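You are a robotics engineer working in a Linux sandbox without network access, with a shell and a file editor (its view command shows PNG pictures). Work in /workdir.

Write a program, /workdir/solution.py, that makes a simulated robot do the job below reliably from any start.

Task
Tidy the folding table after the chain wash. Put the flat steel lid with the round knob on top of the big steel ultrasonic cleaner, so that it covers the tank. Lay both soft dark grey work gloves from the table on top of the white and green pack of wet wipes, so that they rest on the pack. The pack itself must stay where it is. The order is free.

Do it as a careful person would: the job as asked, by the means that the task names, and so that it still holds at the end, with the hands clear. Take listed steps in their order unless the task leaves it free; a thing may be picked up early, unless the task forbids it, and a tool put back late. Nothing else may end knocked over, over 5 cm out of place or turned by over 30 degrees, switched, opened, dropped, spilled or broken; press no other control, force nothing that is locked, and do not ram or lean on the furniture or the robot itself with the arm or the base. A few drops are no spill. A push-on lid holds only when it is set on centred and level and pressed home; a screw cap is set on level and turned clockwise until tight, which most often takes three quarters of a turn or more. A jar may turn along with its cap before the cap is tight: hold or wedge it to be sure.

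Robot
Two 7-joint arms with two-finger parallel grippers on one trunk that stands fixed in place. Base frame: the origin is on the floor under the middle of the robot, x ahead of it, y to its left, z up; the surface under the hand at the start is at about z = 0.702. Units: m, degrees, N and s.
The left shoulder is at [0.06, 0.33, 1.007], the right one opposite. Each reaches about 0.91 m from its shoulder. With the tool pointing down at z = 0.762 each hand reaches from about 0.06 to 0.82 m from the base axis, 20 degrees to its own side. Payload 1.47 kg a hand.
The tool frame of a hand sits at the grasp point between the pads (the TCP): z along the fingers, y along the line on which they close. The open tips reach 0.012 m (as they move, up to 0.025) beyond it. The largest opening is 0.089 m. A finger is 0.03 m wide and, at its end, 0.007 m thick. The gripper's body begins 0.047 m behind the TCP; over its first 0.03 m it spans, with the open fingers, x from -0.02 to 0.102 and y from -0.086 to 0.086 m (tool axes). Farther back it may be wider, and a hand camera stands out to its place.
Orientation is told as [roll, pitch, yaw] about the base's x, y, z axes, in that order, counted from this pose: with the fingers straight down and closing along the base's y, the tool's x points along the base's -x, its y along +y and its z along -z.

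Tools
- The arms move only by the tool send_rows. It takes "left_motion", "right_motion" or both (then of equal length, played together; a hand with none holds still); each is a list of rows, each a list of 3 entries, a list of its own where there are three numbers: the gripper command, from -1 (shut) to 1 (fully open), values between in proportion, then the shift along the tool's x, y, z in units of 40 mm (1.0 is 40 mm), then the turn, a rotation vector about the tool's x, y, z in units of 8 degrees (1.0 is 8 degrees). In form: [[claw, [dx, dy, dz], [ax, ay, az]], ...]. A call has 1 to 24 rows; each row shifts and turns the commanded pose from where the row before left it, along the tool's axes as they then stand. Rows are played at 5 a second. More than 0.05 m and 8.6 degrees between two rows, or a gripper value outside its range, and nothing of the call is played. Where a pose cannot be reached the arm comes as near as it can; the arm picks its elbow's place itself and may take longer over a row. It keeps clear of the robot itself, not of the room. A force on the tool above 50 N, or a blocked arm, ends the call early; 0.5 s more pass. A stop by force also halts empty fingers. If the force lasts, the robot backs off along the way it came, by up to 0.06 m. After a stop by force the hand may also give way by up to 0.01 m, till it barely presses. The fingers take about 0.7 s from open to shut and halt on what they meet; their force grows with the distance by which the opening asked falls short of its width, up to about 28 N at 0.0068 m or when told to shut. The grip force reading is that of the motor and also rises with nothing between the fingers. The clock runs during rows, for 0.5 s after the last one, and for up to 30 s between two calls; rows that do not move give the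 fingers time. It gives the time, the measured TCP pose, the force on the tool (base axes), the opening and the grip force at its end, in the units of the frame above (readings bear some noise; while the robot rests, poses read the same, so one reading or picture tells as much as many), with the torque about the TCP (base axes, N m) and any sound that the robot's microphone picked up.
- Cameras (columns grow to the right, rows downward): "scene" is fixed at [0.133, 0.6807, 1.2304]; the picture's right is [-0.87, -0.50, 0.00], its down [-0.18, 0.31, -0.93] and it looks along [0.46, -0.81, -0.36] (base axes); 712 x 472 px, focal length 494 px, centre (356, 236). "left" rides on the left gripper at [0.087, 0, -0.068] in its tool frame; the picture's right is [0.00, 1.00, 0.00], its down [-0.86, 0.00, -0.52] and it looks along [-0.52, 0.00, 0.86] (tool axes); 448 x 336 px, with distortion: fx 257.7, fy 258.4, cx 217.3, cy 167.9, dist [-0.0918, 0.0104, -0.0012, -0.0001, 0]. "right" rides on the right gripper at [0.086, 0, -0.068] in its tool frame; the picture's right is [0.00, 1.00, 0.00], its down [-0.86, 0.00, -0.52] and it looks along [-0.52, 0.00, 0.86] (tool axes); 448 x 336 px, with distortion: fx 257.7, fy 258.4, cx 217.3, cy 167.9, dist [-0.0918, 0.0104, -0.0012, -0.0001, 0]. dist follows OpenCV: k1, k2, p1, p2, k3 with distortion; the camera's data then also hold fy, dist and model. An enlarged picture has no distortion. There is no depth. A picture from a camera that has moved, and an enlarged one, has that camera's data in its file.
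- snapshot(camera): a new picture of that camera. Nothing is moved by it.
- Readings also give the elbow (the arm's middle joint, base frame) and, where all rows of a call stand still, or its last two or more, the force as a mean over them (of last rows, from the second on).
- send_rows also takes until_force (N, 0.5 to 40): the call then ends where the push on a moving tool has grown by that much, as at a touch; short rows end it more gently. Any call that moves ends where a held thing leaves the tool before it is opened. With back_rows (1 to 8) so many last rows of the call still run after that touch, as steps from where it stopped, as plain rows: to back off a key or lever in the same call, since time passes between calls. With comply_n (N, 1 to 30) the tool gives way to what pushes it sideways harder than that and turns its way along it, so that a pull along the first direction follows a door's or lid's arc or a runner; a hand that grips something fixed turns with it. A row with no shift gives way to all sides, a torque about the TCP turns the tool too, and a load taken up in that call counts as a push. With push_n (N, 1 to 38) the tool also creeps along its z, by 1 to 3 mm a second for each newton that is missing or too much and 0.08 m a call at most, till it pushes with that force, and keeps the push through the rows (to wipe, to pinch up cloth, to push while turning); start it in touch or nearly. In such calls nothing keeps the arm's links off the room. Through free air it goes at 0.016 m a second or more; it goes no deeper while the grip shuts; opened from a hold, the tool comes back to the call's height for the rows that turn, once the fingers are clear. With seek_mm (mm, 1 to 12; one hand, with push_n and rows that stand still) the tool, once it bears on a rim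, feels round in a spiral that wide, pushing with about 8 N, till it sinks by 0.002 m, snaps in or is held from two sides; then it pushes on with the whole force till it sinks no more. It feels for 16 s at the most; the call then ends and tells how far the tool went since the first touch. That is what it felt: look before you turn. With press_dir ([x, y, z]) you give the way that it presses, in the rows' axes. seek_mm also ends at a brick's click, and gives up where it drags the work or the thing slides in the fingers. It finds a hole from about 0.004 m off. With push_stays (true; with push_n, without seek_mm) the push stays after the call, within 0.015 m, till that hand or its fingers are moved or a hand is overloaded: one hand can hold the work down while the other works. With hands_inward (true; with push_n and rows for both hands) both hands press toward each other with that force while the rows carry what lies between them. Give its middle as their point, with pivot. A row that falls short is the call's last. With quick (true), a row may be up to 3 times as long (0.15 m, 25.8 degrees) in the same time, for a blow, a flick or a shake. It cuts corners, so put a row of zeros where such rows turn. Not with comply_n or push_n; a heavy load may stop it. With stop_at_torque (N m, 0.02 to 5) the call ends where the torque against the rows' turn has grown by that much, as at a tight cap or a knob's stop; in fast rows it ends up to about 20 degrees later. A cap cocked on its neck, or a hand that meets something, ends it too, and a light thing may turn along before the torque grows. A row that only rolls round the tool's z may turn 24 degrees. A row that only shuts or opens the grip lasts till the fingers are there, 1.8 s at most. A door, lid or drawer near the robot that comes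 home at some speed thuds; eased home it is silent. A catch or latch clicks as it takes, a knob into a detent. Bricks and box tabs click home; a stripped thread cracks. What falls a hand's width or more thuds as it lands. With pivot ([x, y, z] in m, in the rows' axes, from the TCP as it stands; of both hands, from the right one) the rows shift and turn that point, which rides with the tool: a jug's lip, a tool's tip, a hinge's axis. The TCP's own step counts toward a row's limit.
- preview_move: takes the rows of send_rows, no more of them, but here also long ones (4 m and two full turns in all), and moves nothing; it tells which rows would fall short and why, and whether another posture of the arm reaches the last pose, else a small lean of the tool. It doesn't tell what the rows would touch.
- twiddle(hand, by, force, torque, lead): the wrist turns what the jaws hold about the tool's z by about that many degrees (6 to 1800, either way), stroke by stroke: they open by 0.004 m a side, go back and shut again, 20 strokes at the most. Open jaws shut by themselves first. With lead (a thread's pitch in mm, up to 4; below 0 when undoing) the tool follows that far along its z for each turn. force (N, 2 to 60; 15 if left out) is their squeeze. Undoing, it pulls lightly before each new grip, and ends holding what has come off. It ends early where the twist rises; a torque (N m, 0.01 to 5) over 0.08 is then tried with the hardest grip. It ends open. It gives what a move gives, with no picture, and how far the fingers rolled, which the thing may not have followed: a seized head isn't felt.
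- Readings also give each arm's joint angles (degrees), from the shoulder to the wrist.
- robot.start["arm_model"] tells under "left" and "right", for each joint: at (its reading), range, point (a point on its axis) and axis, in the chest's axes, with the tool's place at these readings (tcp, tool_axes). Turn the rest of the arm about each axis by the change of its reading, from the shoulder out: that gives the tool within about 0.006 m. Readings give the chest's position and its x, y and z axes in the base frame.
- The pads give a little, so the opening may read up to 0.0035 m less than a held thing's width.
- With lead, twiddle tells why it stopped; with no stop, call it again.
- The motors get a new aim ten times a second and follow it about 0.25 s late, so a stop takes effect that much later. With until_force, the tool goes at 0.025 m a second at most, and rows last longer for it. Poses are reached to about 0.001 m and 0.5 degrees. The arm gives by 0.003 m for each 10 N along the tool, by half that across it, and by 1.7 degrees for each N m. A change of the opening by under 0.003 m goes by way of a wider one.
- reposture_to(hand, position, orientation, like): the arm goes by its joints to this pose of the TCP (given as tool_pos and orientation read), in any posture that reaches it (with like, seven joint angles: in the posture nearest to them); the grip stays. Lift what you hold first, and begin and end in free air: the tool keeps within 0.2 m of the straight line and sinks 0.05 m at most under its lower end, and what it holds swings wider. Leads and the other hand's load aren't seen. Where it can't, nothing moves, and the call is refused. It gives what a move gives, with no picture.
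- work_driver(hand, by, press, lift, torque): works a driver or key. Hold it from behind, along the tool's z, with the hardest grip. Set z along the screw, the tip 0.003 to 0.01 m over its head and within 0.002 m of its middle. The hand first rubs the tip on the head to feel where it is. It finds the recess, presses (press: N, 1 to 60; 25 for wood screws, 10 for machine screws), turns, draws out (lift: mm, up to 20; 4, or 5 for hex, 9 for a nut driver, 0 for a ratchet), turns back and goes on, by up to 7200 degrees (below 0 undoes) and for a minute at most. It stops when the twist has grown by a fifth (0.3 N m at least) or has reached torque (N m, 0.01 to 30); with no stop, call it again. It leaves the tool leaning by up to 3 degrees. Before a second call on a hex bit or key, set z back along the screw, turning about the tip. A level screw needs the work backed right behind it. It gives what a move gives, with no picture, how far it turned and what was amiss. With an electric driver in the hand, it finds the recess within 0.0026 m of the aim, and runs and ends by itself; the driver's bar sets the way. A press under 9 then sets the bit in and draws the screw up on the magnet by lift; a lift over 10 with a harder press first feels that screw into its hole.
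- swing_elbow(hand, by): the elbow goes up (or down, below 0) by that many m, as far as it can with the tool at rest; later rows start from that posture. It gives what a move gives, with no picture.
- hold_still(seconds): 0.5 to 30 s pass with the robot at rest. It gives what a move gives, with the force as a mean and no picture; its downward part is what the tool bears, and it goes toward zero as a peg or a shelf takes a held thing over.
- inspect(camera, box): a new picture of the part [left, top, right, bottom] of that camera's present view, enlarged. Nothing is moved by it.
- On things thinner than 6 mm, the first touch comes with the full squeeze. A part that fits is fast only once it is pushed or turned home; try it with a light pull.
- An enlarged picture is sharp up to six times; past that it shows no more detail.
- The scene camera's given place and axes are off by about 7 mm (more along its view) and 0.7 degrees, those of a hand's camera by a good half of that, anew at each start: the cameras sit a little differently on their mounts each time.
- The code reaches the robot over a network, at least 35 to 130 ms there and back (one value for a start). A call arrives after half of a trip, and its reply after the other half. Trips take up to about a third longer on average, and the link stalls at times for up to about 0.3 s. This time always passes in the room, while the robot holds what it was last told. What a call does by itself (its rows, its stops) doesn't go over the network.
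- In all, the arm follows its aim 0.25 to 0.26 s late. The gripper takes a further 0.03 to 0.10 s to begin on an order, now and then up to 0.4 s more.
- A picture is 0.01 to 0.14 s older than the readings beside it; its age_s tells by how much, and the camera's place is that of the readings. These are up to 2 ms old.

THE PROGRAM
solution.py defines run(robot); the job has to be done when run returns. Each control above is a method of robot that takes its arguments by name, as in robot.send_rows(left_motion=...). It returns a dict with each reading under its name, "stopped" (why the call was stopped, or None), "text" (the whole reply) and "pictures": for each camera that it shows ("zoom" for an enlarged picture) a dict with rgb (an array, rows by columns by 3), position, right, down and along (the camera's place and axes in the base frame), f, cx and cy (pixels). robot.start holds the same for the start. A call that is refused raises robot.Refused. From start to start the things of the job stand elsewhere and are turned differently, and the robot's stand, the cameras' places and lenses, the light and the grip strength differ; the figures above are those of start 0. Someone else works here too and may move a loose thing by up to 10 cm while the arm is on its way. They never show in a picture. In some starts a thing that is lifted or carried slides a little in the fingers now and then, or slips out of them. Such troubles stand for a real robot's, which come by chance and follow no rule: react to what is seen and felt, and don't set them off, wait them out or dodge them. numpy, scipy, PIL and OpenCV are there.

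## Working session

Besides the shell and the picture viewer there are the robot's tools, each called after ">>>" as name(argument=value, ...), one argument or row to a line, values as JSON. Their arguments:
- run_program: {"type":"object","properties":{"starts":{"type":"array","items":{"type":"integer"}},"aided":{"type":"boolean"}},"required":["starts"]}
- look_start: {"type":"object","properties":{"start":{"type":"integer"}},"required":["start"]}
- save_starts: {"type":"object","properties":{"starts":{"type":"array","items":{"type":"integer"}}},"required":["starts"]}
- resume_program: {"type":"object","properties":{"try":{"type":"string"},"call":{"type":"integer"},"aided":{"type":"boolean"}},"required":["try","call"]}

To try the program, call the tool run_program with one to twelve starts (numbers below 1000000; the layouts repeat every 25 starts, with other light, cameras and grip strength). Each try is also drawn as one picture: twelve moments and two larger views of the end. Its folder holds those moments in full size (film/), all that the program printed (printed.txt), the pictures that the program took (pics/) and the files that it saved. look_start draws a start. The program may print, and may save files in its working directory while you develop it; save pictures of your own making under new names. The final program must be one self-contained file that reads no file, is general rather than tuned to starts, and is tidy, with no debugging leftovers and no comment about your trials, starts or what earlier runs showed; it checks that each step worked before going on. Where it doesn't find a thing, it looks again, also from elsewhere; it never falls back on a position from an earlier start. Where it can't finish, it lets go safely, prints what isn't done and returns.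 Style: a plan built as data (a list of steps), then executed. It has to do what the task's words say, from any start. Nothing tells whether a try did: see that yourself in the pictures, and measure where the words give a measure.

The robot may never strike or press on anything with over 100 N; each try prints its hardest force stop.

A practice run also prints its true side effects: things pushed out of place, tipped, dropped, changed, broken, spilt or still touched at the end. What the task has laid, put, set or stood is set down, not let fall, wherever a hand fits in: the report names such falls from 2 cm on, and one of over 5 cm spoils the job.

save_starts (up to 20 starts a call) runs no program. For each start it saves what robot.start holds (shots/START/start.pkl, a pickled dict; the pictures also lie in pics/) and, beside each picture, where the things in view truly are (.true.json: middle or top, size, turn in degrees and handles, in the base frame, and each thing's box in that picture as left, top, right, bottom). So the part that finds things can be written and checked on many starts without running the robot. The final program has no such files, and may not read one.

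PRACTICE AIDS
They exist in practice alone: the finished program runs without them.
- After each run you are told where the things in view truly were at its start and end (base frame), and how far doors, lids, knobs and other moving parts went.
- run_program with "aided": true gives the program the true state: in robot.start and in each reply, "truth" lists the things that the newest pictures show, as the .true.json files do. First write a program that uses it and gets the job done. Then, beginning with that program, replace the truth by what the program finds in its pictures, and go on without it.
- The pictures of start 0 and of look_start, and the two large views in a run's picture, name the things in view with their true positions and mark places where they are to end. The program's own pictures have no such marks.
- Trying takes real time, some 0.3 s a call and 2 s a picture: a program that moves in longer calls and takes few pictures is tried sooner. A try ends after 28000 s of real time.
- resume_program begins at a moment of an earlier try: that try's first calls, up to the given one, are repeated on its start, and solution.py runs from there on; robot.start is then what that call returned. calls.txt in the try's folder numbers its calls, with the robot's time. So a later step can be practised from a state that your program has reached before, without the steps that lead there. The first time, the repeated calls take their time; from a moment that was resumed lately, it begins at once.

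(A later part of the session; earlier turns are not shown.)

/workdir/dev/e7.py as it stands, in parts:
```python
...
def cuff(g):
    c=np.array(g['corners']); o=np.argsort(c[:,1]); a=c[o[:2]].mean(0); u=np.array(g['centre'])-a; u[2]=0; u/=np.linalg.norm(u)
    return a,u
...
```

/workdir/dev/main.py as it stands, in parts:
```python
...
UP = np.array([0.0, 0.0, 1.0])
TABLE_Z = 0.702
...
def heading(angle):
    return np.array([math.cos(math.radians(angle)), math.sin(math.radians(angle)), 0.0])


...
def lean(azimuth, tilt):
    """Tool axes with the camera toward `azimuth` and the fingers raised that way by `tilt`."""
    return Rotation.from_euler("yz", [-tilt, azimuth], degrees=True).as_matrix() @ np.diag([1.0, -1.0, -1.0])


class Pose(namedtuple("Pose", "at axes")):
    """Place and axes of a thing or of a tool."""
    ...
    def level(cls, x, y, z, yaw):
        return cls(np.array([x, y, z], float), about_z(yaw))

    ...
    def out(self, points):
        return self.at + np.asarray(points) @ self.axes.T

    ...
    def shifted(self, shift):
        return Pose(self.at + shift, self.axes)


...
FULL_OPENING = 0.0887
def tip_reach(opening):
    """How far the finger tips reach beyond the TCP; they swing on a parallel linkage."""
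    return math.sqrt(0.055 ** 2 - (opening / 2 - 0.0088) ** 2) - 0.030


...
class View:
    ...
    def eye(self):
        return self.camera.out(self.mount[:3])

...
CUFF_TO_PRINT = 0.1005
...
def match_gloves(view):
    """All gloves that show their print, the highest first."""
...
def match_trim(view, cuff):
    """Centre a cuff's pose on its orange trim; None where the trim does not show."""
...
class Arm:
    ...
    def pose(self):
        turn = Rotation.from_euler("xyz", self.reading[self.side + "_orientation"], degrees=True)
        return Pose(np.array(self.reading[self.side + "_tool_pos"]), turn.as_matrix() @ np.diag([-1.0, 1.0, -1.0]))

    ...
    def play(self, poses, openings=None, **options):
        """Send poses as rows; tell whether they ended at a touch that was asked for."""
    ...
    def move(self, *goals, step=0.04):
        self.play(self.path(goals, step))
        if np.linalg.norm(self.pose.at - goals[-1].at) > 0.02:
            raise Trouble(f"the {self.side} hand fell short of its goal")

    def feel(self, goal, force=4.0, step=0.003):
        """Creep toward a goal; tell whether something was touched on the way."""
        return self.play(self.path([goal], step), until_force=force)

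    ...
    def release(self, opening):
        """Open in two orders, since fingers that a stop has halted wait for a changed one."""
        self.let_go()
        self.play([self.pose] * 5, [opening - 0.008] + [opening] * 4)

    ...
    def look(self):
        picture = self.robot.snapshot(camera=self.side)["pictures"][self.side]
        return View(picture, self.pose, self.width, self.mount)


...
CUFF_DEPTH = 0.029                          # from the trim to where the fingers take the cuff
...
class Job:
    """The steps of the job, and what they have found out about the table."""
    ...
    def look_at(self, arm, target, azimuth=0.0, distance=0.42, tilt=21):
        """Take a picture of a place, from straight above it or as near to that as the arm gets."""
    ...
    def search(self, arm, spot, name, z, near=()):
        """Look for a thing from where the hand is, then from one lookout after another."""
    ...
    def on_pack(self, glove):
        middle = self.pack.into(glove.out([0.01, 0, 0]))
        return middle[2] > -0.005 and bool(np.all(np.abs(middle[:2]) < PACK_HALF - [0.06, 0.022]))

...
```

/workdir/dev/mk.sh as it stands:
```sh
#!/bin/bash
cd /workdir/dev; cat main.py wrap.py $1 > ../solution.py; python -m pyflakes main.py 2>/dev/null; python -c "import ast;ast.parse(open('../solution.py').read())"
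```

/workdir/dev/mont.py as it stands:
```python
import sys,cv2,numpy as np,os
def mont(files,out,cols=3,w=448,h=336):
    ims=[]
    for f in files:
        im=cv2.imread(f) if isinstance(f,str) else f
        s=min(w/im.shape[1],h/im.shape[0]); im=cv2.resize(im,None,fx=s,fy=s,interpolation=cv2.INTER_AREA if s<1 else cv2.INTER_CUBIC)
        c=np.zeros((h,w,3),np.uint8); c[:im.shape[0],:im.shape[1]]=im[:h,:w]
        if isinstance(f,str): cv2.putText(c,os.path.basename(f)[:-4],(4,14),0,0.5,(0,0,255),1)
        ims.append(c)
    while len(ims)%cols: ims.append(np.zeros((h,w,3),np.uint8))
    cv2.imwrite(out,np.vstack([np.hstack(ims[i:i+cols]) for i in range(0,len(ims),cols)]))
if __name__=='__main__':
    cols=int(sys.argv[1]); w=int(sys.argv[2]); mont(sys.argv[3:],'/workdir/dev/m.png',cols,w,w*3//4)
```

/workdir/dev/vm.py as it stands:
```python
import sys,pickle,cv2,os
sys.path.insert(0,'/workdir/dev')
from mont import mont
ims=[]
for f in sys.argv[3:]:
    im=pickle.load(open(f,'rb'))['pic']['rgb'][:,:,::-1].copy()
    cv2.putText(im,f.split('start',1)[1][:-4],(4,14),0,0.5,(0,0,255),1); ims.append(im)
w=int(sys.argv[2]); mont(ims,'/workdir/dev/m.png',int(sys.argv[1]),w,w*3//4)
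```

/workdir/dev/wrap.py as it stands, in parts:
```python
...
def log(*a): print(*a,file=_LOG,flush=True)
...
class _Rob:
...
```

View /workdir/runs/021_start9/film.png

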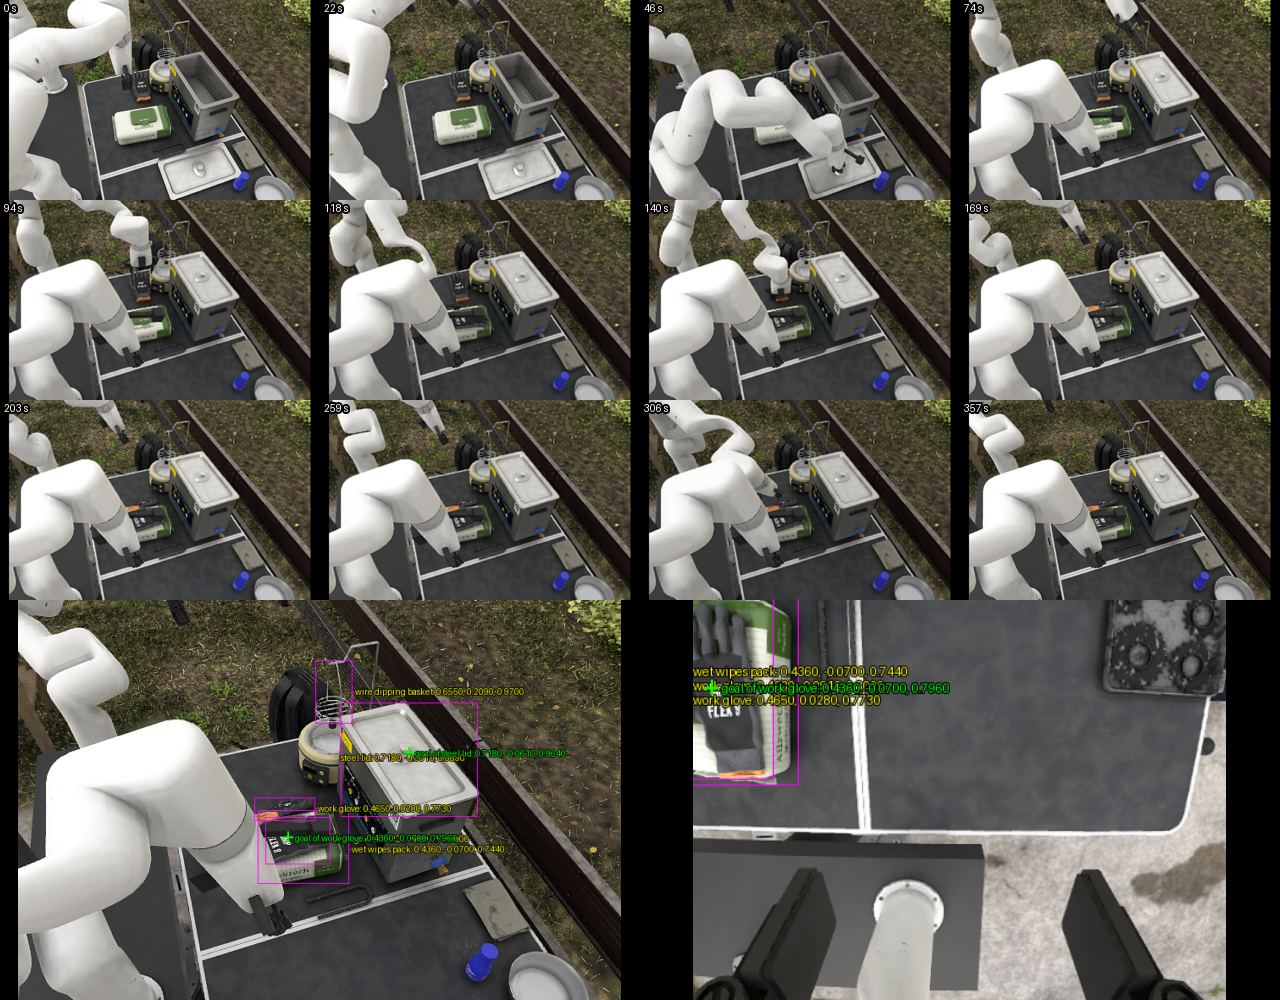

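```bash
cd /workdir/dev; R=/workdir/runs; ls $R/021_start9 | grep -E "v(2[89]|3[0-6])"; python vm.py 3 448 $R/021_start5/v28_g*.pkl $R/021_start5/v36_g*.pkl $R/021_start9/v31_*.pkl $R/021_start9/v32_*.pkl $R/021_start9/v33_*.pkl $R/021_start9/v35_*.pkl; grep -vE "look_at|pic " ../runs/021_start10/log.txt | cut -c1-250 | sed -n '/find_cleaner/,$p' | grep -vE "choose|park" | head -90
```

```text
v28_gloves_are_laid.pkl
v29_find_glove.pkl
v30_find_glove.pkl
v31_find_glove.pkl
v32_grasp_glove.pkl
v33_gloves_are_laid.pkl
v34_find_glove.pkl
v35_find_glove.pkl
v36_find_glove.pkl
STEP find_cleaner rim=([717.5, -61.2, 963.9], 92.2, 0.0)
STEP lid_is_seated lid=([467.2, -472.3, 711.2], 174.1, 0.0) False
STEP find_lid lid=([467.3, -471.7, 710.8], 174.1, 0.3)
  grasp_lid>travel 8 t 42.0 [467.0, -469.0, 798.0] [-0.2, 16.5, 128.6] F [0.7, 0.3, 0.5] w 0.0547  
  grasp_lid 2 t 43.3 [465.3, -469.1, 773.9] [-0.2, 16.5, 129.1] F [1.5, 0.0, 0.9] w 0.0547  [('lid', [410, -496, 716], -95.0, 0)]
  grasp_lid 12 t 46.3 [463.5, -467.9, 738.6] [0.2, 15.9, 129.3] F [-0.8, -0.4, -1.0] w 0.0547  
TROUBLE grasp_lid the lid is not where it was
  recover 6 t 50.5 [463.5, -467.1, 858.8] [0.1, 15.8, 129.3] F [-0.4, 0.1, 0.3] w 0.0547  
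STEP recover
STEP lid_is_seated lid=([467.7, -472.0, 710.5], 174.0, 0.2) False
STEP find_lid lid=([410.8, -496.3, 711.6], 174.9, 0.3)
  grasp_lid>travel 8 t 56.8 [407.7, -493.1, 800.2] [0.2, 16.1, 130.1] F [0.7, -0.4, 0.0] w 0.0548  
  grasp_lid 2 t 58.0 [406.8, -494.0, 773.1] [-0.2, 16.3, 129.9] F [-1.3, 0.1, -0.5] w 0.0548  
  grasp_lid 12 t 61.0 [408.3, -493.0, 740.0] [-0.3, 16.2, 130.0] F [-0.1, 0.0, 0.6] w 0.0548  
  grasp_lid 4 t 63.0 [408.4, -492.6, 739.9] [0.2, 16.1, 130.2] F [-0.1, 0.1, 0.6] w 0.0235  [('lid', [411, -496, 716], -95.0, 0)]
STEP grasp_lid lid=([411.3, -496.4, 710.3], 175.1, 0.2)
  carry_lid 3 t 64.4 [407.1, -492.1, 779.4] [0.2, 16.1, 130.2] F [-0.3, 0.2, -0.2] w 0.0  [('lid', [412, -496, 716], -95.0, 0)]
TROUBLE carry_lid the knob is not between the fingers
  recover 6 t 67.2 [408.1, -492.5, 780.0] [0.2, 16.2, 130.2] F [1.0, 0.6, -0.6] w 0.0 stopped in row 1 (right hand): the held thing left the tool; the commanded pose is now the 
TROUBLE recover stopped in row 1 (right hand): the held thing left the tool; the commanded pose is now the measured one
STEP lid_is_seated lid=([411.3, -496.4, 710.3], 175.1, 0.2) False
STEP find_lid lid=([412.9, -496.1, 710.7], 174.9, 0.3)
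  grasp_lid>travel 8 t 85.1 [409.8, -493.2, 799.0] [-0.4, 16.1, 129.8] F [0.4, -0.2, -0.4] w 0.0546  
  grasp_lid 2 t 86.5 [408.2, -492.0, 772.8] [0.1, 16.1, 130.0] F [0.4, -0.4, -1.1] w 0.0546  
  grasp_lid 12 t 90.2 [409.9, -492.2, 737.9] [-0.4, 16.2, 129.9] F [-0.3, 0.5, -0.3] w 0.0546  
  grasp_lid 4 t 92.2 [410.4, -492.4, 739.4] [-0.4, 16.3, 129.9] F [0.2, -0.4, 3.2] w 0.0238  [('lid', [413, -496, 716], -95.0, 0)]
STEP grasp_lid lid=([413.2, -496.2, 710.2], 174.9, 0.2)
  carry_lid 3 t 93.6 [409.3, -492.3, 777.6] [-0.4, 16.2, 129.9] F [-0.5, -0.5, -2.7] w 0.0238  [('lid', [412, -496, 754], -95.0, 0)]
  carry_lid 6 t 95.5 [409.3, -492.0, 927.7] [-0.4, 16.1, 129.9] F [-0.1, -0.3, -3.0] w 0.0238  [('lid', [412, -495, 904], -95.0, 0)]
  carry_lid>travel 23 t 101.1 [716.6, -64.5, 1031.6] [-0.4, 15.9, -132.8] F [0.7, 0.3, -2.7] w 0.0229  [('lid', [720, -61, 1006], -2.0, 0)]
STEP carry_lid lid=([413.2, -496.2, 710.2], 174.9, 0.2)
  seat_lid 3 t 102.7 [716.6, -65.5, 1012.3] [-0.9, 14.7, -128.5] F [0.7, -0.5, -3.9] w 0.0229  [('lid', [719, -62, 987], 2.0, 1)]
  seat_lid 1 t 103.7 [716.5, -65.4, 1011.9] [-0.6, 15.2, -128.4] F [0.1, 0.2, -2.6] w 0.0229  [('lid', [719, -62, 986], 2.0, 1)]
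  seat_lid 15 t 107.2 [715.8, -65.2, 995.2] [-0.6, 14.8, -128.7] F [0.3, -0.3, -1.7] w 0.0229 stopped in row 15 (right hand): the force on the tool changed by as much as was asked; the [('lid', [718, -62, 970], 2.0, 0)]
  seat_lid 5 t 109.2 [715.9, -65.0, 994.8] [-0.6, 14.8, -128.7] F [0.7, 0.4, 0.5] w 0.0547  [('lid', [718, -62, 969], 2.0, 0)]
  seat_lid 4 t 110.6 [711.0, -70.7, 1063.6] [-0.6, 14.7, -128.7] F [0.4, -0.3, -0.7] w 0.0547  
STEP seat_lid lid=([413.2, -496.2, 710.2], 174.9, 0.2)
STEP lid_is_seated lid=([719.7, -61.2, 964.7], -88.0, 0.9) True
STEP calibrate_left_camera [-1.7, -1.2, -2.0, -0.1, 2.1, -2.7] [-1.5, -0.5, -1.8, 0.5, 0.7, 0.2]
STEP find_pot pot=([654.1, 211.1, 812.0], 0.0, 0.0)
STEP gloves_are_laid pack=([336.2, -48.6, 792.0], -138.0, 0.0) False []
STEP find_glove cuff=([493.9, 104.3, 741.2], 81.9, 0.0)
STEP make_room
  grasp_glove>travel 5 t 149.6 [498.1, 132.3, 779.4] [0.0, 10.0, -102.9] F [-0.1, 0.5, 0.2] w 0.089  
  grasp_glove 14 t 153.0 [498.5, 131.0, 739.6] [0.0, 9.9, -103.4] F [0.6, 0.4, -0.5] w 0.089  
  grasp_glove>pinch_cuff 11 t 161.2 [467.2, 134.7, 756.1] [0.3, 9.7, -103.2] F [-0.2, 0.2, 8.9] w 0.0073  [('gl', [487, 204, 738], 0.77), ('gl', [489, 216, 709], 0.72)]
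STEP pinch_cuff cuff=([493.9, 104.3, 741.2], 81.9, 0.0)
  grasp_glove 4 t 162.4 [466.9, 135.9, 789.2] [0.3, 9.6, -103.3] F [0.2, -0.4, 0.8] w 0.0 stopped in row 4 (left hand): the held thing left the tool; the commanded pose is now the  [('gl', [488, 220, 726], 0.737), ('gl', [482, 232, 710], 0.72)]
TROUBLE grasp_glove stopped in row 4 (left hand): the held thing left the tool; the commanded pose is now the measured one
  recover 6 t 166.2 [465.5, 136.6, 907.1] [0.1, 9.7, -103.3] F [-0.9, -0.8, -0.4] w 0.0  
STEP recover
STEP gloves_are_laid pack=([335.2, -46.6, 792.0], -138.0, 0.0) False []
STEP find_glove cuff=([424.9, 138.4, 735.1], 51.5, 0.0)
STEP make_room
  grasp_glove>travel 5 t 182.2 [442.5, 160.6, 771.8] [0.1, 0.1, -128.5] F [-0.2, 0.2, 0.3] w 0.0887  
  grasp_glove 14 t 185.6 [443.5, 159.9, 730.6] [0.0, -0.4, -128.5] F [-0.1, 0.6, -0.5] w 0.0887  
  grasp_glove>pinch_cuff 11 t 189.4 [420.1, 178.9, 743.0] [0.1, -0.1, -128.5] F [0.1, -0.5, 1.7] w 0.0155  [('gl', [469, 235, 733], 0.76), ('gl', [467, 246, 710], 0.72)]
STEP pinch_cuff cuff=([424.9, 138.4, 735.1], 51.5, 0.0)
  grasp_glove 4 t 190.8 [419.4, 179.0, 824.0] [0.1, -0.1, -128.5] F [-0.1, 0.3, 0.1] w 0.0149  [('gl', [459, 233, 794], 0.841), ('gl', [457, 240, 710], 0.72)]
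STEP grasp_glove
  lay_glove>travel 20 t 195.8 [292.7, -137.7, 927.6] [0.0, 14.8, -132.6] F [0.1, -0.3, 0.5] w 0.0149  [('gl', [339, -82, 916], 0.947)]
  lay_glove 6 t 197.6 [290.8, -135.0, 842.9] [-0.2, 14.9, -133.1] F [-0.8, 0.5, -0.9] w 0.0149  [('gl', [338, -80, 832], 0.863)]
  lay_glove 13 t 200.8 [290.2, -137.4, 818.4] [0.0, 15.3, -133.1] F [0.9, -0.5, -0.6] w 0.0149  [('gl', [338, -81, 814], 0.839)]
  lay_glove 5 t 203.2 [290.3, -137.3, 818.4] [0.0, 15.3, -132.6] F [-0.4, -0.3, 0.9] w 0.0889  [('gl', [340, -80, 800], 0.811)]
  lay_glove 6 t 205.1 [290.9, -137.8, 909.2] [0.0, 15.3, -132.6] F [0.8, -0.5, -0.4] w 0.0889  
STEP lay_glove
STEP gloves_are_laid pack=([335.2, -46.6, 792.0], -138.0, 0.0) False [([20.8, 30.0, 19.8], -175)]
STEP find_glove cuff=([403.6, 151.9, 718.5], 61.7, 0.0)
STEP make_room
  grasp_glove>travel 5 t 219.4 [417.1, 177.5, 756.0] [-0.1, 0.2, -118.3] F [0.5, 1.6, 0.6] w 0.0889  
  grasp_glove 14 t 222.8 [416.8, 178.3, 715.0] [0.0, 0.2, -118.3] F [-0.7, 0.7, 0.2] w 0.0889  
  grasp_glove>pinch_cuff 11 t 226.6 [386.8, 194.6, 727.6] [0.1, 0.1, -118.4] F [0.7, 0.5, 0.4] w 0.0147  [('gl', [425, 258, 716], 0.74)]
STEP pinch_cuff cuff=([403.6, 151.9, 718.5], 61.7, 0.0)
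  grasp_glove 4 t 228.0 [385.5, 194.8, 806.8] [0.0, 0.0, -118.3] F [0.2, -0.6, -1.1] w 0.0147  [('gl', [415, 254, 773], 0.82)]
STEP grasp_glove
  lay_glove>travel 12 t 231.1 [239.7, -81.3, 928.6] [0.0, 15.1, -143.3] F [0.8, 0.1, -0.2] w 0.0147  [('gl', [294, -36, 910], 0.946)]
  lay_glove 6 t 232.8 [241.9, -81.1, 843.6] [0.0, 15.0, -143.3] F [-1.0, 0.1, 0.4] w 0.0147  [('gl', [342, -78, 800], 0.811), ('gl', [299, -35, 832], 0.862)]
  lay_glove 13 t 236.0 [240.9, -80.3, 817.7] [0.0, 15.0, -143.2] F [-0.9, 0.4, -0.8] w 0.0147  [('gl', [345, -77, 800], 0.81), ('gl', [299, -34, 815], 0.837)]
  lay_glove 5 t 238.0 [240.8, -80.1, 817.5] [0.0, 15.0, -143.2] F [1.4, -0.5, -0.4] w 0.0889  [('gl', [351, -81, 800], 0.81), ('gl', [304, -37, 810], 0.837)]
  lay_glove 6 t 239.7 [241.2, -79.2, 907.8] [0.0, 15.0, -143.2] F [-0.2, -0.1, 0.1] w 0.0889  
STEP lay_glove
STEP gloves_are_laid pack=([335.2, -46.6, 792.0], -138.0, 0.0) True [([12.5, 38.2, 22.6], -175), ([19.5, -36.1, 13.6], 174)]
STEP lid_is_seated lid=([719.8, -60.3, 964.0], -88.0, 1.0) True
```

View /workdir/dev/m.png

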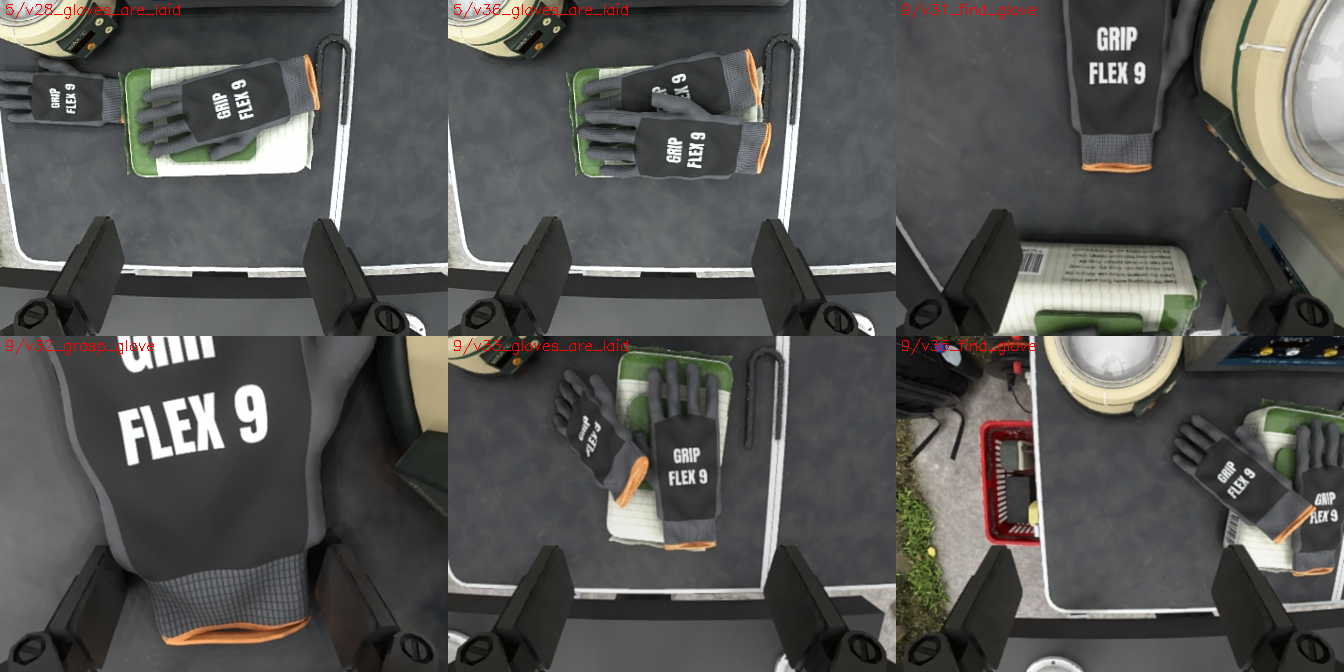

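```bash
cd /workdir/dev; cat > pin.py <<'E'
import re,sys,glob,ast
for d in sys.argv[1:]:
    L=open(d+'/log.txt').read().split('\n'); cuff=None
    for i,l in enumerate(L):
        m=re.search(r'find_glove cuff=(.*)',l)
        if m: cuff=ast.literal_eval(m.group(1))
        if 'pinch_cuff' in l and l.startswith('  ') and ' t ' in l:
            def P(l):
                m=re.search(r't ([\d.]+) (\[.*?\]) (\[.*?\]) F (\[.*?\]) w ([-\d.]+)',l)
                return [ast.literal_eval(x) for x in m.groups()]
            prev=[x for x in L[:i] if ' F [' in x][-1]; nxt=[x for x in L[i+1:] if ' F [' in x][0]
            a,b,c=P(prev),P(l),P(nxt); tops=re.findall(r"\('gl', \[\d+, -?\d+, (\d+)\], ([\d.]+)\)",l)
            print(d.split('/')[-1],'cuffz',cuff[0][2],'z0',a[1][2],'T' if 'stopped' in prev else '-','tilt',a[2][1],'turn',round((a[2][2]+180-cuff[1]+180)%360-180),'| dz %.1f side %.0f dt %.1f'%(b[1][2]-a[1][2],((b[1][0]-a[1][0])**2+(b[1][1]-a[1][1])**2)**.5,b[0]-a[0]),'Fz',b[3][2],'w',b[4],'->',c[4],tops[:1])
E
python pin.py ../runs/01[234]_* ../runs/021_*
```

```text
014_start22 cuffz 734.3 z0 732.1 - tilt -5.0 turn -10 | dz 11.8 side 2 dt 4.2 Fz 0.7 w 0.0115 -> 0.0113 [('736', '0.763')]
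014_start7 cuffz 736.5 z0 733.6 - tilt 0.1 turn 0 | dz 11.3 side 3 dt 3.9 Fz -0.5 w 0.0129 -> 0.0129 [('732', '0.757')]
021_start10 cuffz 741.2 z0 739.6 - tilt 9.9 turn -5 | dz 16.5 side 32 dt 8.2 Fz 8.9 w 0.0073 -> 0.0 [('738', '0.77')]
021_start10 cuffz 735.1 z0 730.6 - tilt -0.4 turn 0 | dz 12.4 side 30 dt 3.8 Fz 1.7 w 0.0155 -> 0.0149 [('733', '0.76')]
021_start10 cuffz 718.5 z0 715.0 - tilt 0.2 turn 0 | dz 12.6 side 34 dt 3.8 Fz 0.4 w 0.0147 -> 0.0147 [('716', '0.74')]
021_start5 cuffz 736.9 z0 733.2 - tilt 5.0 turn -5 | dz 12.1 side 23 dt 3.5 Fz -0.9 w 0.013 -> 0.013 [('736', '0.764')]
021_start5 cuffz 718.5 z0 715.7 T tilt -5.0 turn 0 | dz 12.9 side 23 dt 4.0 Fz -0.2 w 0.0146 -> 0.0146 [('715', '0.74')]
021_start6 cuffz 736.4 z0 734.7 - tilt 10.1 turn -5 | dz 11.9 side 38 dt 3.5 Fz -0.6 w 0.0117 -> 0.0117 [('736', '0.762')]
021_start6 cuffz 718.9 z0 717.4 - tilt 9.8 turn -10 | dz 11.9 side 38 dt 3.4 Fz 3.0 w 0.0126 -> 0.0126 [('715', '0.739')]
021_start7 cuffz 735.9 z0 731.0 - tilt -0.1 turn 0 | dz 12.6 side 19 dt 3.3 Fz 0.0 w 0.0126 -> 0.0125 [('734', '0.758')]
021_start7 cuffz 718.5 z0 716.0 - tilt -0.3 turn 0 | dz 12.3 side 4 dt 3.8 Fz 0.3 w 0.0128 -> 0.0128 [('716', '0.74')]
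021_start8 cuffz 735.4 z0 731.2 - tilt 20.3 turn 0 | dz 11.4 side 15 dt 3.9 Fz 0.4 w 0.0123 -> 0.012 [('734', '0.763')]
021_start8 cuffz 718.5 z0 714.6 - tilt -0.1 turn 0 | dz 12.7 side 3 dt 3.8 Fz 1.5 w 0.0128 -> 0.0128 [('716', '0.74')]
021_start9 cuffz 735.7 z0 733.8 - tilt 9.9 turn -5 | dz 11.0 side 39 dt 3.3 Fz -0.1 w 0.0115 -> 0.0115 [('736', '0.762')]
021_start9 cuffz 718.5 z0 717.0 T tilt 10.1 turn -10 | dz 14.2 side 37 dt 3.4 Fz 5.5 w 0.017 -> 0.0028 [('711', '0.723')]
```

```bash
cd /workdir/dev; grep -n "" ../runs/021_start9/calls.txt | sed -n 60,90p | cut -c1-120; cat rel2.py | head -40
```

```text
60:60 105.0 s send_rows
61:61 106.4 s send_rows
62:62 112.0 s send_rows
63:63 113.1 s send_rows
64:64 114.9 s send_rows
65:65 118.0 s send_rows
66:66 120.0 s send_rows
67:67 121.7 s send_rows
68:68 123.1 s send_rows
69:69 123.1 s snapshot
70:70 125.6 s snapshot
71:71 130.8 s send_rows
72:72 130.8 s snapshot
73:73 133.2 s send_rows
74:74 133.2 s snapshot
75:75 136.5 s send_rows
76:76 140.2 s send_rows
77:77 140.3 s snapshot
78:78 143.6 s send_rows
79:79 144.9 s send_rows
80:80 150.6 s send_rows
81:81 151.6 s send_rows
82:82 153.4 s send_rows
83:83 155.9 s send_rows
84:84 157.1 s send_rows
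85:85 159.8 s send_rows
86:86 161.6 s send_rows
87:87 162.7 s send_rows
88:88 162.8 s snapshot
89:89 164.9 s snapshot
90:90 168.8 s send_rows

def run(robot):
    a=Arm(robot,'left'); a.opening=0; T=robot.start['truth']
    a.grip(CUFF_OPENING); a.move(a.pose.shifted(.09*UP),step=.015)
    pk=[t for t in a.reading['truth'] if t['name']=='wet wipes pack'][0]; P=Pose.level(*pk['centre'][:2],.827,pk['yaw']+180)
    rng=np.random.default_rng(2); out=[]
    a.move(Pose(P.out([-.093,.038,.07]),lean(P.yaw,15)))
    for k in range(40):
        R=Pose(P.out([-.093+rng.uniform(-.008,.008),.038+rng.uniform(-.005,.005),0]),lean(P.yaw+rng.uniform(-6,6),15)); st='go'
        try:
            a.opening=0; a.play([R.shifted(-.004*UP)]*4 if k else a.path([R],.02)+[R]*5); st='feel'
            a.feel(R.shifted(-.022*UP),force=3,step=.002); z=a.pose.at[2]; st='open'
            a.play([a.pose.shifted(0.004 * UP)] * 3, [.02] * 3); out.append(round(z*1000))
        except Trouble as e:
            print(k,st,str(e)[:80],_r(a.pose.at),a.width,[t for t in _tr(a.reading) if t[0]=='pack'])
    print(out)
    a.opening=.05; a.move(a.pose.shifted(.1*UP)); a.feel(a.pose.shifted(-.002*UP))
    cmd=a.pose; E=[]
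    for k in range(36):
        d=rng.normal(size=3); d*=(.004,.02,.04)[k%3]/np.linalg.norm(d); d-=0.15*(cmd.at-P.at-[0,0,.12])*(k%3==2)
        r=robot.send_rows(left_motion=[[0.1,(d@cmd.axes/.04/2).tolist(),[0,0,0]]]*2); a.reading=r; cmd=cmd.shifted(d); E.append(a.pose.at-cmd.at)
    E=np.array(E)*1000; print('mean',E.mean(0).round(2),'sd',E.std(0).round(2),'diff sd',np.diff(E,axis=0).std(0).round(2))
```

```bash
cd /workdir/dev; grep -E "calibrate_left_camera \[|find_cleaner rim" ../runs/021_start9/log.txt; cat > px.py <<'E'

def setup9(robot):
    R=_Rob(robot); j=Job(R); a=j.left
    j.rim=Pose.level(.718,-.061,.964,92); j.pot=Pose.level(.652,.208,.812,0); j.pack=Pose.level(.438,-.069,.792,-6)
    j.glove=Pose.level(.495,.21,.7185,86)
    return j,a
def quick(j,a):
    v=j.look_at(a,j.glove.out([-.045,0,0]),j.glove.yaw,.23,2)
    g=[g for g in match_gloves(v) if not j.on_pack(g)][0]
    g=Pose(v.eye+(g.at-v.eye)*(.7185-v.eye[2])/(g.at[2]-v.eye[2]),g.axes); j.glove=g
    c=Pose(g.out([-CUFF_TO_PRINT,0,0]),g.axes); j.cuff=match_trim(v,c) or c
def gl(a): return min([t for t in a.reading['truth'] if t['name']=='work glove'],key=lambda t:t['centre'][2],default={'top_z':0,'centre':[0,0,0]})
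OP=[0.08, 0.072, 0.064, 0.056, 0.046, 0.035, 0.024, 0.012, 0, 0, 0]
def cycle(j,a,tilt,turn,bias,h,sink=0,depth=0,home=(.45,.17,85),pic=False):
    quick(j,a); c=j.cuff; ax=c.axes@lean(turn,tilt); tips=c.out([CUFF_DEPTH+depth,0,0]); tips[2]=TABLE_Z+h+.011*math.sin(math.radians(abs(tilt)))
    G=Pose(tips-tip_reach(FULL_OPENING)*ax[:,2],ax); a.opening=FULL_OPENING
    a.move(G.shifted(.03*UP),step=.025); t=a.feel(G,force=3); s=a.pose; dz=s.at[2]-G.at[2]
    a.play([s.shifted(s.axes@[0,bias*(FULL_OPENING-max(o,.012))/2,tip_reach(FULL_OPENING)-tip_reach(o)+sink*min(1,(FULL_OPENING-o)/.035)]) for o in OP],OP)
    w0,F,top=a.width,a.reading['left_ft_force'][2],gl(a)['top_z']
    if pic or F>3.5 or top<.733: a.look()
    P=a.pose; w1=-1
    try:
        a.move(P.shifted(.06*UP),step=.02); w1=a.width
        B=Pose(np.r_[home[:2],P.at[2]+.004],lean(home[2]+turn,tilt)); a.move(B.shifted(.03*UP),B,step=.02) if w1>.007 else a.move(P.shifted(.004*UP),step=.02)
    except Trouble as e: log('X',e)
    log('CYC',_N[0],'tilt',tilt,'turn',turn,'bias',bias,'h',h,'sink',sink,'dep',depth,'T' if t else '-','dz %.1f'%(dz*1000),'F',F,'w',w0,w1,'top',top)
    j.glove=Pose.level(*(a.pose.at+.07*heading(a.pose.yaw-turn))[:2],.7185,a.pose.yaw-turn)
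    a.release(FULL_OPENING); a.move(a.pose.shifted(.05*UP),step=.02)
E
cat > px1.py <<'E'
def run(robot):
    j,a=setup9(robot); rng=np.random.default_rng(0)
    cycle(j,a,10,-10,-1,.001,pic=True)
    for tilt,turn,bias,h in product((0,10),(0,-10),(0,-1),(.001,.004,.007)):
        cycle(j,a,tilt,turn,bias,h)
E
./mk.sh "px.py px1.py"
```

```text
STEP find_cleaner rim=([717.8, -61.6, 964.2], 91.4, 0.0)
STEP calibrate_left_camera [-1.8, 3.0, 2.1, -9.5, -3.6, 8.4] [0.9, -2.7, 2.0, 7.0, 2.6, 0.3]
```

>>> resume_program(
  try="021_start9",
  call=69,
  aided=true,
)

```text
start 9: the program ran to its end; ended at 540 s after 239 calls; force stops 0; side effects: none; picture: runs/022_start9/film.png
truly, at the start (base frame, m): steel lid middle [0.608, -0.349, 0.716], turned -90.0 degrees; cleaner rim top [0.718, -0.061, 0.964], turned -88.0 degrees; work glove middle [0.506, 0.204, 0.726]; wet wipes pack middle [0.436, -0.07, 0.744], turned -6.0 degrees; work glove middle [0.501, 0.212, 0.71]; wipes flap middle [0.445, -0.06, 0.791], turned to -0.0 degrees (shut 0.0, open 150.0); wire dipping basket middle [0.655, 0.209, 0.97], turned -90.0 degrees; time button middle [0.635, -0.125, 0.802], slid to -0.0 (shut 0.0, open 0.002); run button middle [0.634, -0.088, 0.802], slid to -0.0 (shut 0.0, open 0.002); temperature button middle [0.632, -0.031, 0.802], slid to -0.0 (shut 0.0, open 0.002); length of bicycle chain middle [0.456, -0.2, 0.705], turned 0.0 degrees; heat button middle [0.631, 0.007, 0.802], slid to -0.0 (shut 0.0, open 0.002); three chain link middle [0.482, -0.2, 0.705], turned to -0.0 degrees (shut 0.0, open 80.0); twenty-four chain link middle [0.469, -0.247, 0.705], turned to -0.0 degrees (shut 0.0, open 80.0); five chain link middle [0.507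, -0.2, 0.705], turned to -0.0 degrees (shut 0.0, open 80.0)
truly, at the end (base frame, m): steel lid middle [0.718, -0.062, 0.977], turned 1.0 degrees; cleaner rim top [0.718, -0.061, 0.964], turned -88.0 degrees; work glove middle [0.419, -0.09, 0.799]; wet wipes pack middle [0.436, -0.07, 0.744], turned -6.0 degrees; work glove middle [0.398, 0.259, 0.71]; dome lid middle [0.655, 0.209, 0.833], turned -90.0 degrees; wipes flap middle [0.445, -0.06, 0.791], turned to -0.0 degrees (shut 0.0, open 150.0); wax melter middle [0.664, 0.208, 0.89], turned -90.0 degrees; wire dipping basket middle [0.655, 0.209, 0.97], turned -90.0 degrees; ultrasonic cleaner middle [0.719, -0.079, 0.833], turned -88.0 degrees; length of bicycle chain middle [0.456, -0.2, 0.705], turned 0.0 degrees; three chain link middle [0.482, -0.2, 0.705], turned to -0.0 degrees (shut 0.0, open 80.0); five chain link middle [0.507, -0.2, 0.705], turned to -0.0 degrees (shut 0.0, open 80.0); seven chain link middle [0.533, -0.2, 0.705], turned to -0.0 degrees (shut 0.0, open 80.0); nine chain link middle [0.558, -0.2, 0.705], turned to -0.0 degrees (shut 0.0, open 80.0); ten chain link middle [0.571, -0.2, 0.705], turned to -0.0 degrees (shut 0.0, open 80.0)
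truly, parts that move: wipes flap turns from 0 (shut) to 150 (open) degrees: -0 at the start, -0 to -0 on the way, -0 at the end; time button slides from 0 (shut) to 2 (open) mm: -0 at the start, -0 to -0 on the way, -0 at the end; run button slides from 0 (shut) to 2 (open) mm: -0 at the start, -0 to -0 on the way, -0 at the end; temperature button slides from 0 (shut) to 2 (open) mm: -0 at the start, -0 to -0 on the way, -0 at the end; heat button slides from 0 (shut) to 2 (open) mm: -0 at the start, -0 to -0 on the way, -0 at the end; three chain link turns from 0 (shut) to 80 (open) degrees: -0 at the start, -0 to -0 on the way, -0 at the end; twenty-four chain link turns from 0 (shut) to 80 (open) degrees: -0 at the start, -0 to -0 on the way, -0 at the end; five chain link turns from 0 (shut) to 80 (open) degrees: -0 at the start, -0 to -0 on the way, -0 at the end
```

```bash
cd /workdir/dev; grep -E "^CYC|^X" ../runs/022_start9/log.txt | cut -c1-150
```

```text
CYC 2 tilt 10 turn -10 bias -1 h 0.001 sink 0 dep 0 - dz 0.4 F 3.4 w 0.0122 0.0122 top 0.744
CYC 3 tilt 0 turn 0 bias 0 h 0.001 sink 0 dep 0 - dz 0.2 F 0.1 w 0.0123 0.0123 top 0.735
CYC 4 tilt 0 turn 0 bias 0 h 0.004 sink 0 dep 0 - dz 0.4 F 0.4 w 0.0166 0.0132 top 0.733
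CYC 6 tilt 0 turn 0 bias 0 h 0.007 sink 0 dep 0 - dz 0.3 F 14.1 w 0.002 0.0016 top 0.756
CYC 7 tilt 0 turn 0 bias -1 h 0.001 sink 0 dep 0 - dz -0.3 F 2.7 w 0.0128 0.0124 top 0.737
CYC 9 tilt 0 turn 0 bias -1 h 0.004 sink 0 dep 0 - dz 1.5 F 3.2 w 0.0181 0.0042 top 0.722
CYC 11 tilt 0 turn 0 bias -1 h 0.007 sink 0 dep 0 - dz -0.7 F 18.4 w 0.0019 0.0016 top 0.768
CYC 12 tilt 0 turn -10 bias 0 h 0.001 sink 0 dep 0 T dz 1.9 F 3.4 w 0.0109 0.0102 top 0.759
CYC 14 tilt 0 turn -10 bias 0 h 0.004 sink 0 dep 0 - dz 1.1 F 15.1 w 0.0058 0.0056 top 0.773
CYC 16 tilt 0 turn -10 bias 0 h 0.007 sink 0 dep 0 - dz 0.8 F 14.1 w 0.0075 0.0071 top 0.746
CYC 17 tilt 0 turn -10 bias -1 h 0.001 sink 0 dep 0 T dz 0.4 F 1.7 w 0.0107 0.0107 top 0.784
CYC 18 tilt 0 turn -10 bias -1 h 0.004 sink 0 dep 0 - dz -0.1 F 1.2 w 0.0111 0.0111 top 0.773
CYC 19 tilt 0 turn -10 bias -1 h 0.007 sink 0 dep 0 - dz -1.5 F 0.9 w 0.0118 0.0118 top 0.775
CYC 21 tilt 10 turn 0 bias 0 h 0.001 sink 0 dep 0 - dz 1.2 F 3.9 w 0.0179 0.0026 top 0.722
CYC 23 tilt 10 turn 0 bias 0 h 0.004 sink 0 dep 0 - dz -0.6 F 17.7 w 0.0052 0.003 top 0.75
X stopped in row 4 (left hand): the held thing left the tool; the commanded pose is now the measured one
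CYC 25 tilt 10 turn 0 bias 0 h 0.007 sink 0 dep 0 - dz 0.7 F 12.9 w 0.0057 -1 top 0.746
CYC 27 tilt 10 turn 0 bias -1 h 0.001 sink 0 dep 0 - dz 0.7 F 5.2 w 0.0182 0.0032 top 0.722
CYC 29 tilt 10 turn 0 bias -1 h 0.004 sink 0 dep 0 - dz -1.3 F 20.2 w 0.006 0.0034 top 0.755
CYC 31 tilt 10 turn 0 bias -1 h 0.007 sink 0 dep 0 - dz 0.3 F 14.6 w 0.0052 0.0 top 0.75
CYC 33 tilt 10 turn -10 bias 0 h 0.001 sink 0 dep 0 - dz 0.6 F 17.1 w 0.0072 0.0063 top 0.761
CYC 35 tilt 10 turn -10 bias 0 h 0.004 sink 0 dep 0 - dz 0.6 F 16.2 w 0.0028 0.0022 top 0.769
X stopped in row 4 (left hand): the held thing left the tool; the commanded pose is now the measured one
CYC 37 tilt 10 turn -10 bias 0 h 0.007 sink 0 dep 0 - dz 0.3 F 16.8 w 0.007 -1 top 0.742
CYC 38 tilt 10 turn -10 bias -1 h 0.001 sink 0 dep 0 T dz 0.1 F 0.3 w 0.0122 0.0115 top 0.761
CYC 39 tilt 10 turn -10 bias -1 h 0.004 sink 0 dep 0 - dz 0.4 F 0.1 w 0.0132 0.0132 top 0.741
CYC 41 tilt 10 turn -10 bias -1 h 0.007 sink 0 dep 0 - dz -1.3 F 17.6 w 0.0017 0.0006 top 0.747
```

```bash
cd /workdir/dev; R=/workdir/runs/022_start9; ls $R/*.pkl | wc -l; python vm.py 4 336 $R/v02_*.pkl $R/v06_*.pkl $R/v09_*.pkl $R/v11_*.pkl $R/v12_*.pkl $R/v14_*.pkl $R/v17_*.pkl $R/v21_*.pkl $R/v23_*.pkl $R/v27_*.pkl $R/v33_*.pkl $R/v38_*.pkl
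```

```text
41
```

View /workdir/dev/m.png

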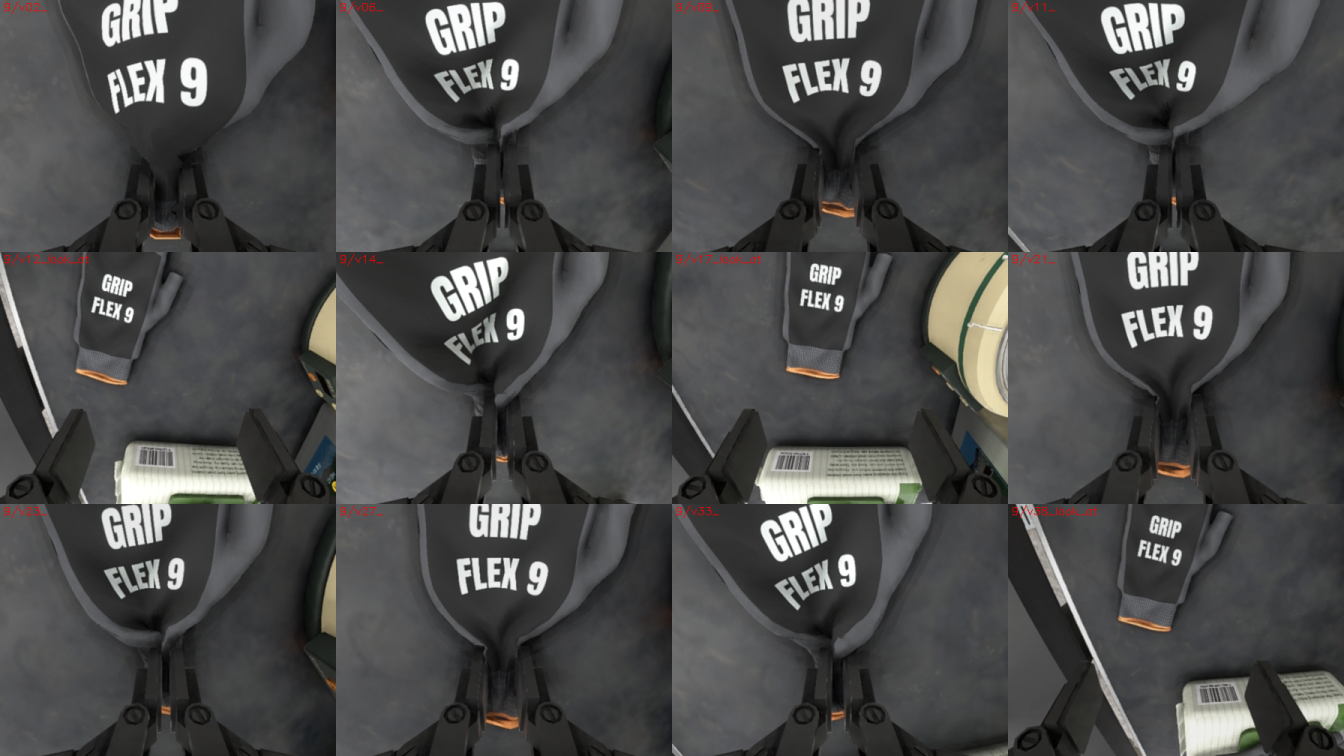

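```bash
cd /workdir/dev
python - <<'E'
t=open('px.py').read()
t=t.replace("home=(.45,.17,85),pic=False)","home=(.47,.15,85),pic=False,push=0)").replace("for o in OP],OP)","for o in OP],OP,**({'push_n':push} if push else {}))").replace("'dep',depth,","'dep',depth,'push',push,").replace("t=a.feel(G,force=3)","a.move(G.shifted(.012*UP),step=.01); t=a.feel(G,force=2.5,step=.0015)").replace("if pic or F>3.5 or top<.733: a.look()","if pic: a.look()").replace("'dz %.1f'%(dz*1000)","'dz %.1f'%(dz*1000),'z %.1f>%.1f'%(s.at[2]*1000,P.at[2]*1000)").replace("P.at[2]+.004]","P.at[2]+.005]")
open('px.py','w').write(t)
E
cat > px1.py <<'E'
def run(robot):
    j,a=setup9(robot); rng=np.random.default_rng(0)
    for (sink,push),(tilt,turn,bias) in product(((0,0),(.002,0),(0,4)),((0,0,0),(0,0,-1),(10,0,0),(10,0,-1),(10,-10,-1),(0,-10,-1),(5,0,1),(-5,5,0),(0,0,0),(20,0,0))):
        cycle(j,a,tilt,turn,bias,-.005,sink,push=push)
E
./mk.sh "px.py px1.py"
```

```text
(no output)
```

>>> resume_program(
  try="021_start9",
  call=69,
  aided=true,
)

```text
start 9: the program ran to its end; ended at 607 s after 300 calls; force stops 0; side effects: none; picture: runs/023_start9/film.png
truly, at the start (base frame, m): steel lid middle [0.608, -0.349, 0.716], turned -90.0 degrees; cleaner rim top [0.718, -0.061, 0.964], turned -88.0 degrees; work glove middle [0.506, 0.204, 0.726]; wet wipes pack middle [0.436, -0.07, 0.744], turned -6.0 degrees; work glove middle [0.501, 0.212, 0.71]; wipes flap middle [0.445, -0.06, 0.791], turned to -0.0 degrees (shut 0.0, open 150.0); wire dipping basket middle [0.655, 0.209, 0.97], turned -90.0 degrees; time button middle [0.635, -0.125, 0.802], slid to -0.0 (shut 0.0, open 0.002); run button middle [0.634, -0.088, 0.802], slid to -0.0 (shut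 0.0, open 0.002); temperature button middle [0.632, -0.031, 0.802], slid to -0.0 (shut 0.0, open 0.002); length of bicycle chain middle [0.456, -0.2, 0.705], turned 0.0 degrees; heat button middle [0.631, 0.007, 0.802], slid to -0.0 (shut 0.0, open 0.002); three chain link middle [0.482, -0.2, 0.705], turned to -0.0 degrees (shut 0.0, open 80.0); twenty-four chain link middle [0.469, -0.247, 0.705], turned to -0.0 degrees (shut 0.0, open 80.0); five chain link middle [0.507, -0.2, 0.705], turned to -0.0 degrees (shut 0.0, open 80.0)
truly, at the end (base frame, m): steel lid middle [0.718, -0.062, 0.977], turned 1.0 degrees; cleaner rim top [0.718, -0.061, 0.964], turned -88.0 degrees; work glove middle [0.419, -0.09, 0.799]; wet wipes pack middle [0.436, -0.07, 0.744], turned -6.0 degrees; work glove middle [0.49, 0.212, 0.71]; melter power button middle [0.572, 0.151, 0.735], slid to -0.0 (shut 0.0, open 0.002); hotter button middle [0.596, 0.124, 0.765], slid to -0.0 (shut 0.0, open 0.002); cooler button middle [0.596, 0.124, 0.733], slid to -0.0 (shut 0.0, open 0.002); dome lid middle [0.655, 0.209, 0.833], turned -90.0 degrees; wax melter middle [0.664, 0.208, 0.89], turned -90.0 degrees; wipes flap middle [0.445, -0.06, 0.791], turned to -0.0 degrees (shut 0.0, open 150.0); wire dipping basket middle [0.655, 0.209, 0.97], turned -90.0 degrees; ultrasonic cleaner middle [0.719, -0.079, 0.833], turned -88.0 degrees; three chain link middle [0.482, -0.2, 0.705], turned to -0.0 degrees (shut 0.0, open 80.0); length of bicycle chain middle [0.456, -0.2, 0.705], turned 0.0 degrees; five chain link middle [0.507, -0.2, 0.705], turned to -0.0 degrees (shut 0.0, open 80.0)
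truly, parts that move: wipes flap turns from 0 (shut) to 150 (open) degrees: -0 at the start, -0 to -0 on the way, -0 at the end; time button slides from 0 (shut) to 2 (open) mm: -0 at the start, -0 to -0 on the way, -0 at the end; run button slides from 0 (shut) to 2 (open) mm: -0 at the start, -0 to -0 on the way, -0 at the end; temperature button slides from 0 (shut) to 2 (open) mm: -0 at the start, -0 to -0 on the way, -0 at the end; heat button slides from 0 (shut) to 2 (open) mm: -0 at the start, -0 to -0 on the way, -0 at the end; three chain link turns from 0 (shut) to 80 (open) degrees: -0 at the start, -0 to -0 on the way, -0 at the end; twenty-four chain link turns from 0 (shut) to 80 (open) degrees: -0 at the start, -0 to -0 on the way, -0 at the end; five chain link turns from 0 (shut) to 80 (open) degrees: -0 at the start, -0 to -0 on the way, -0 at the end
```

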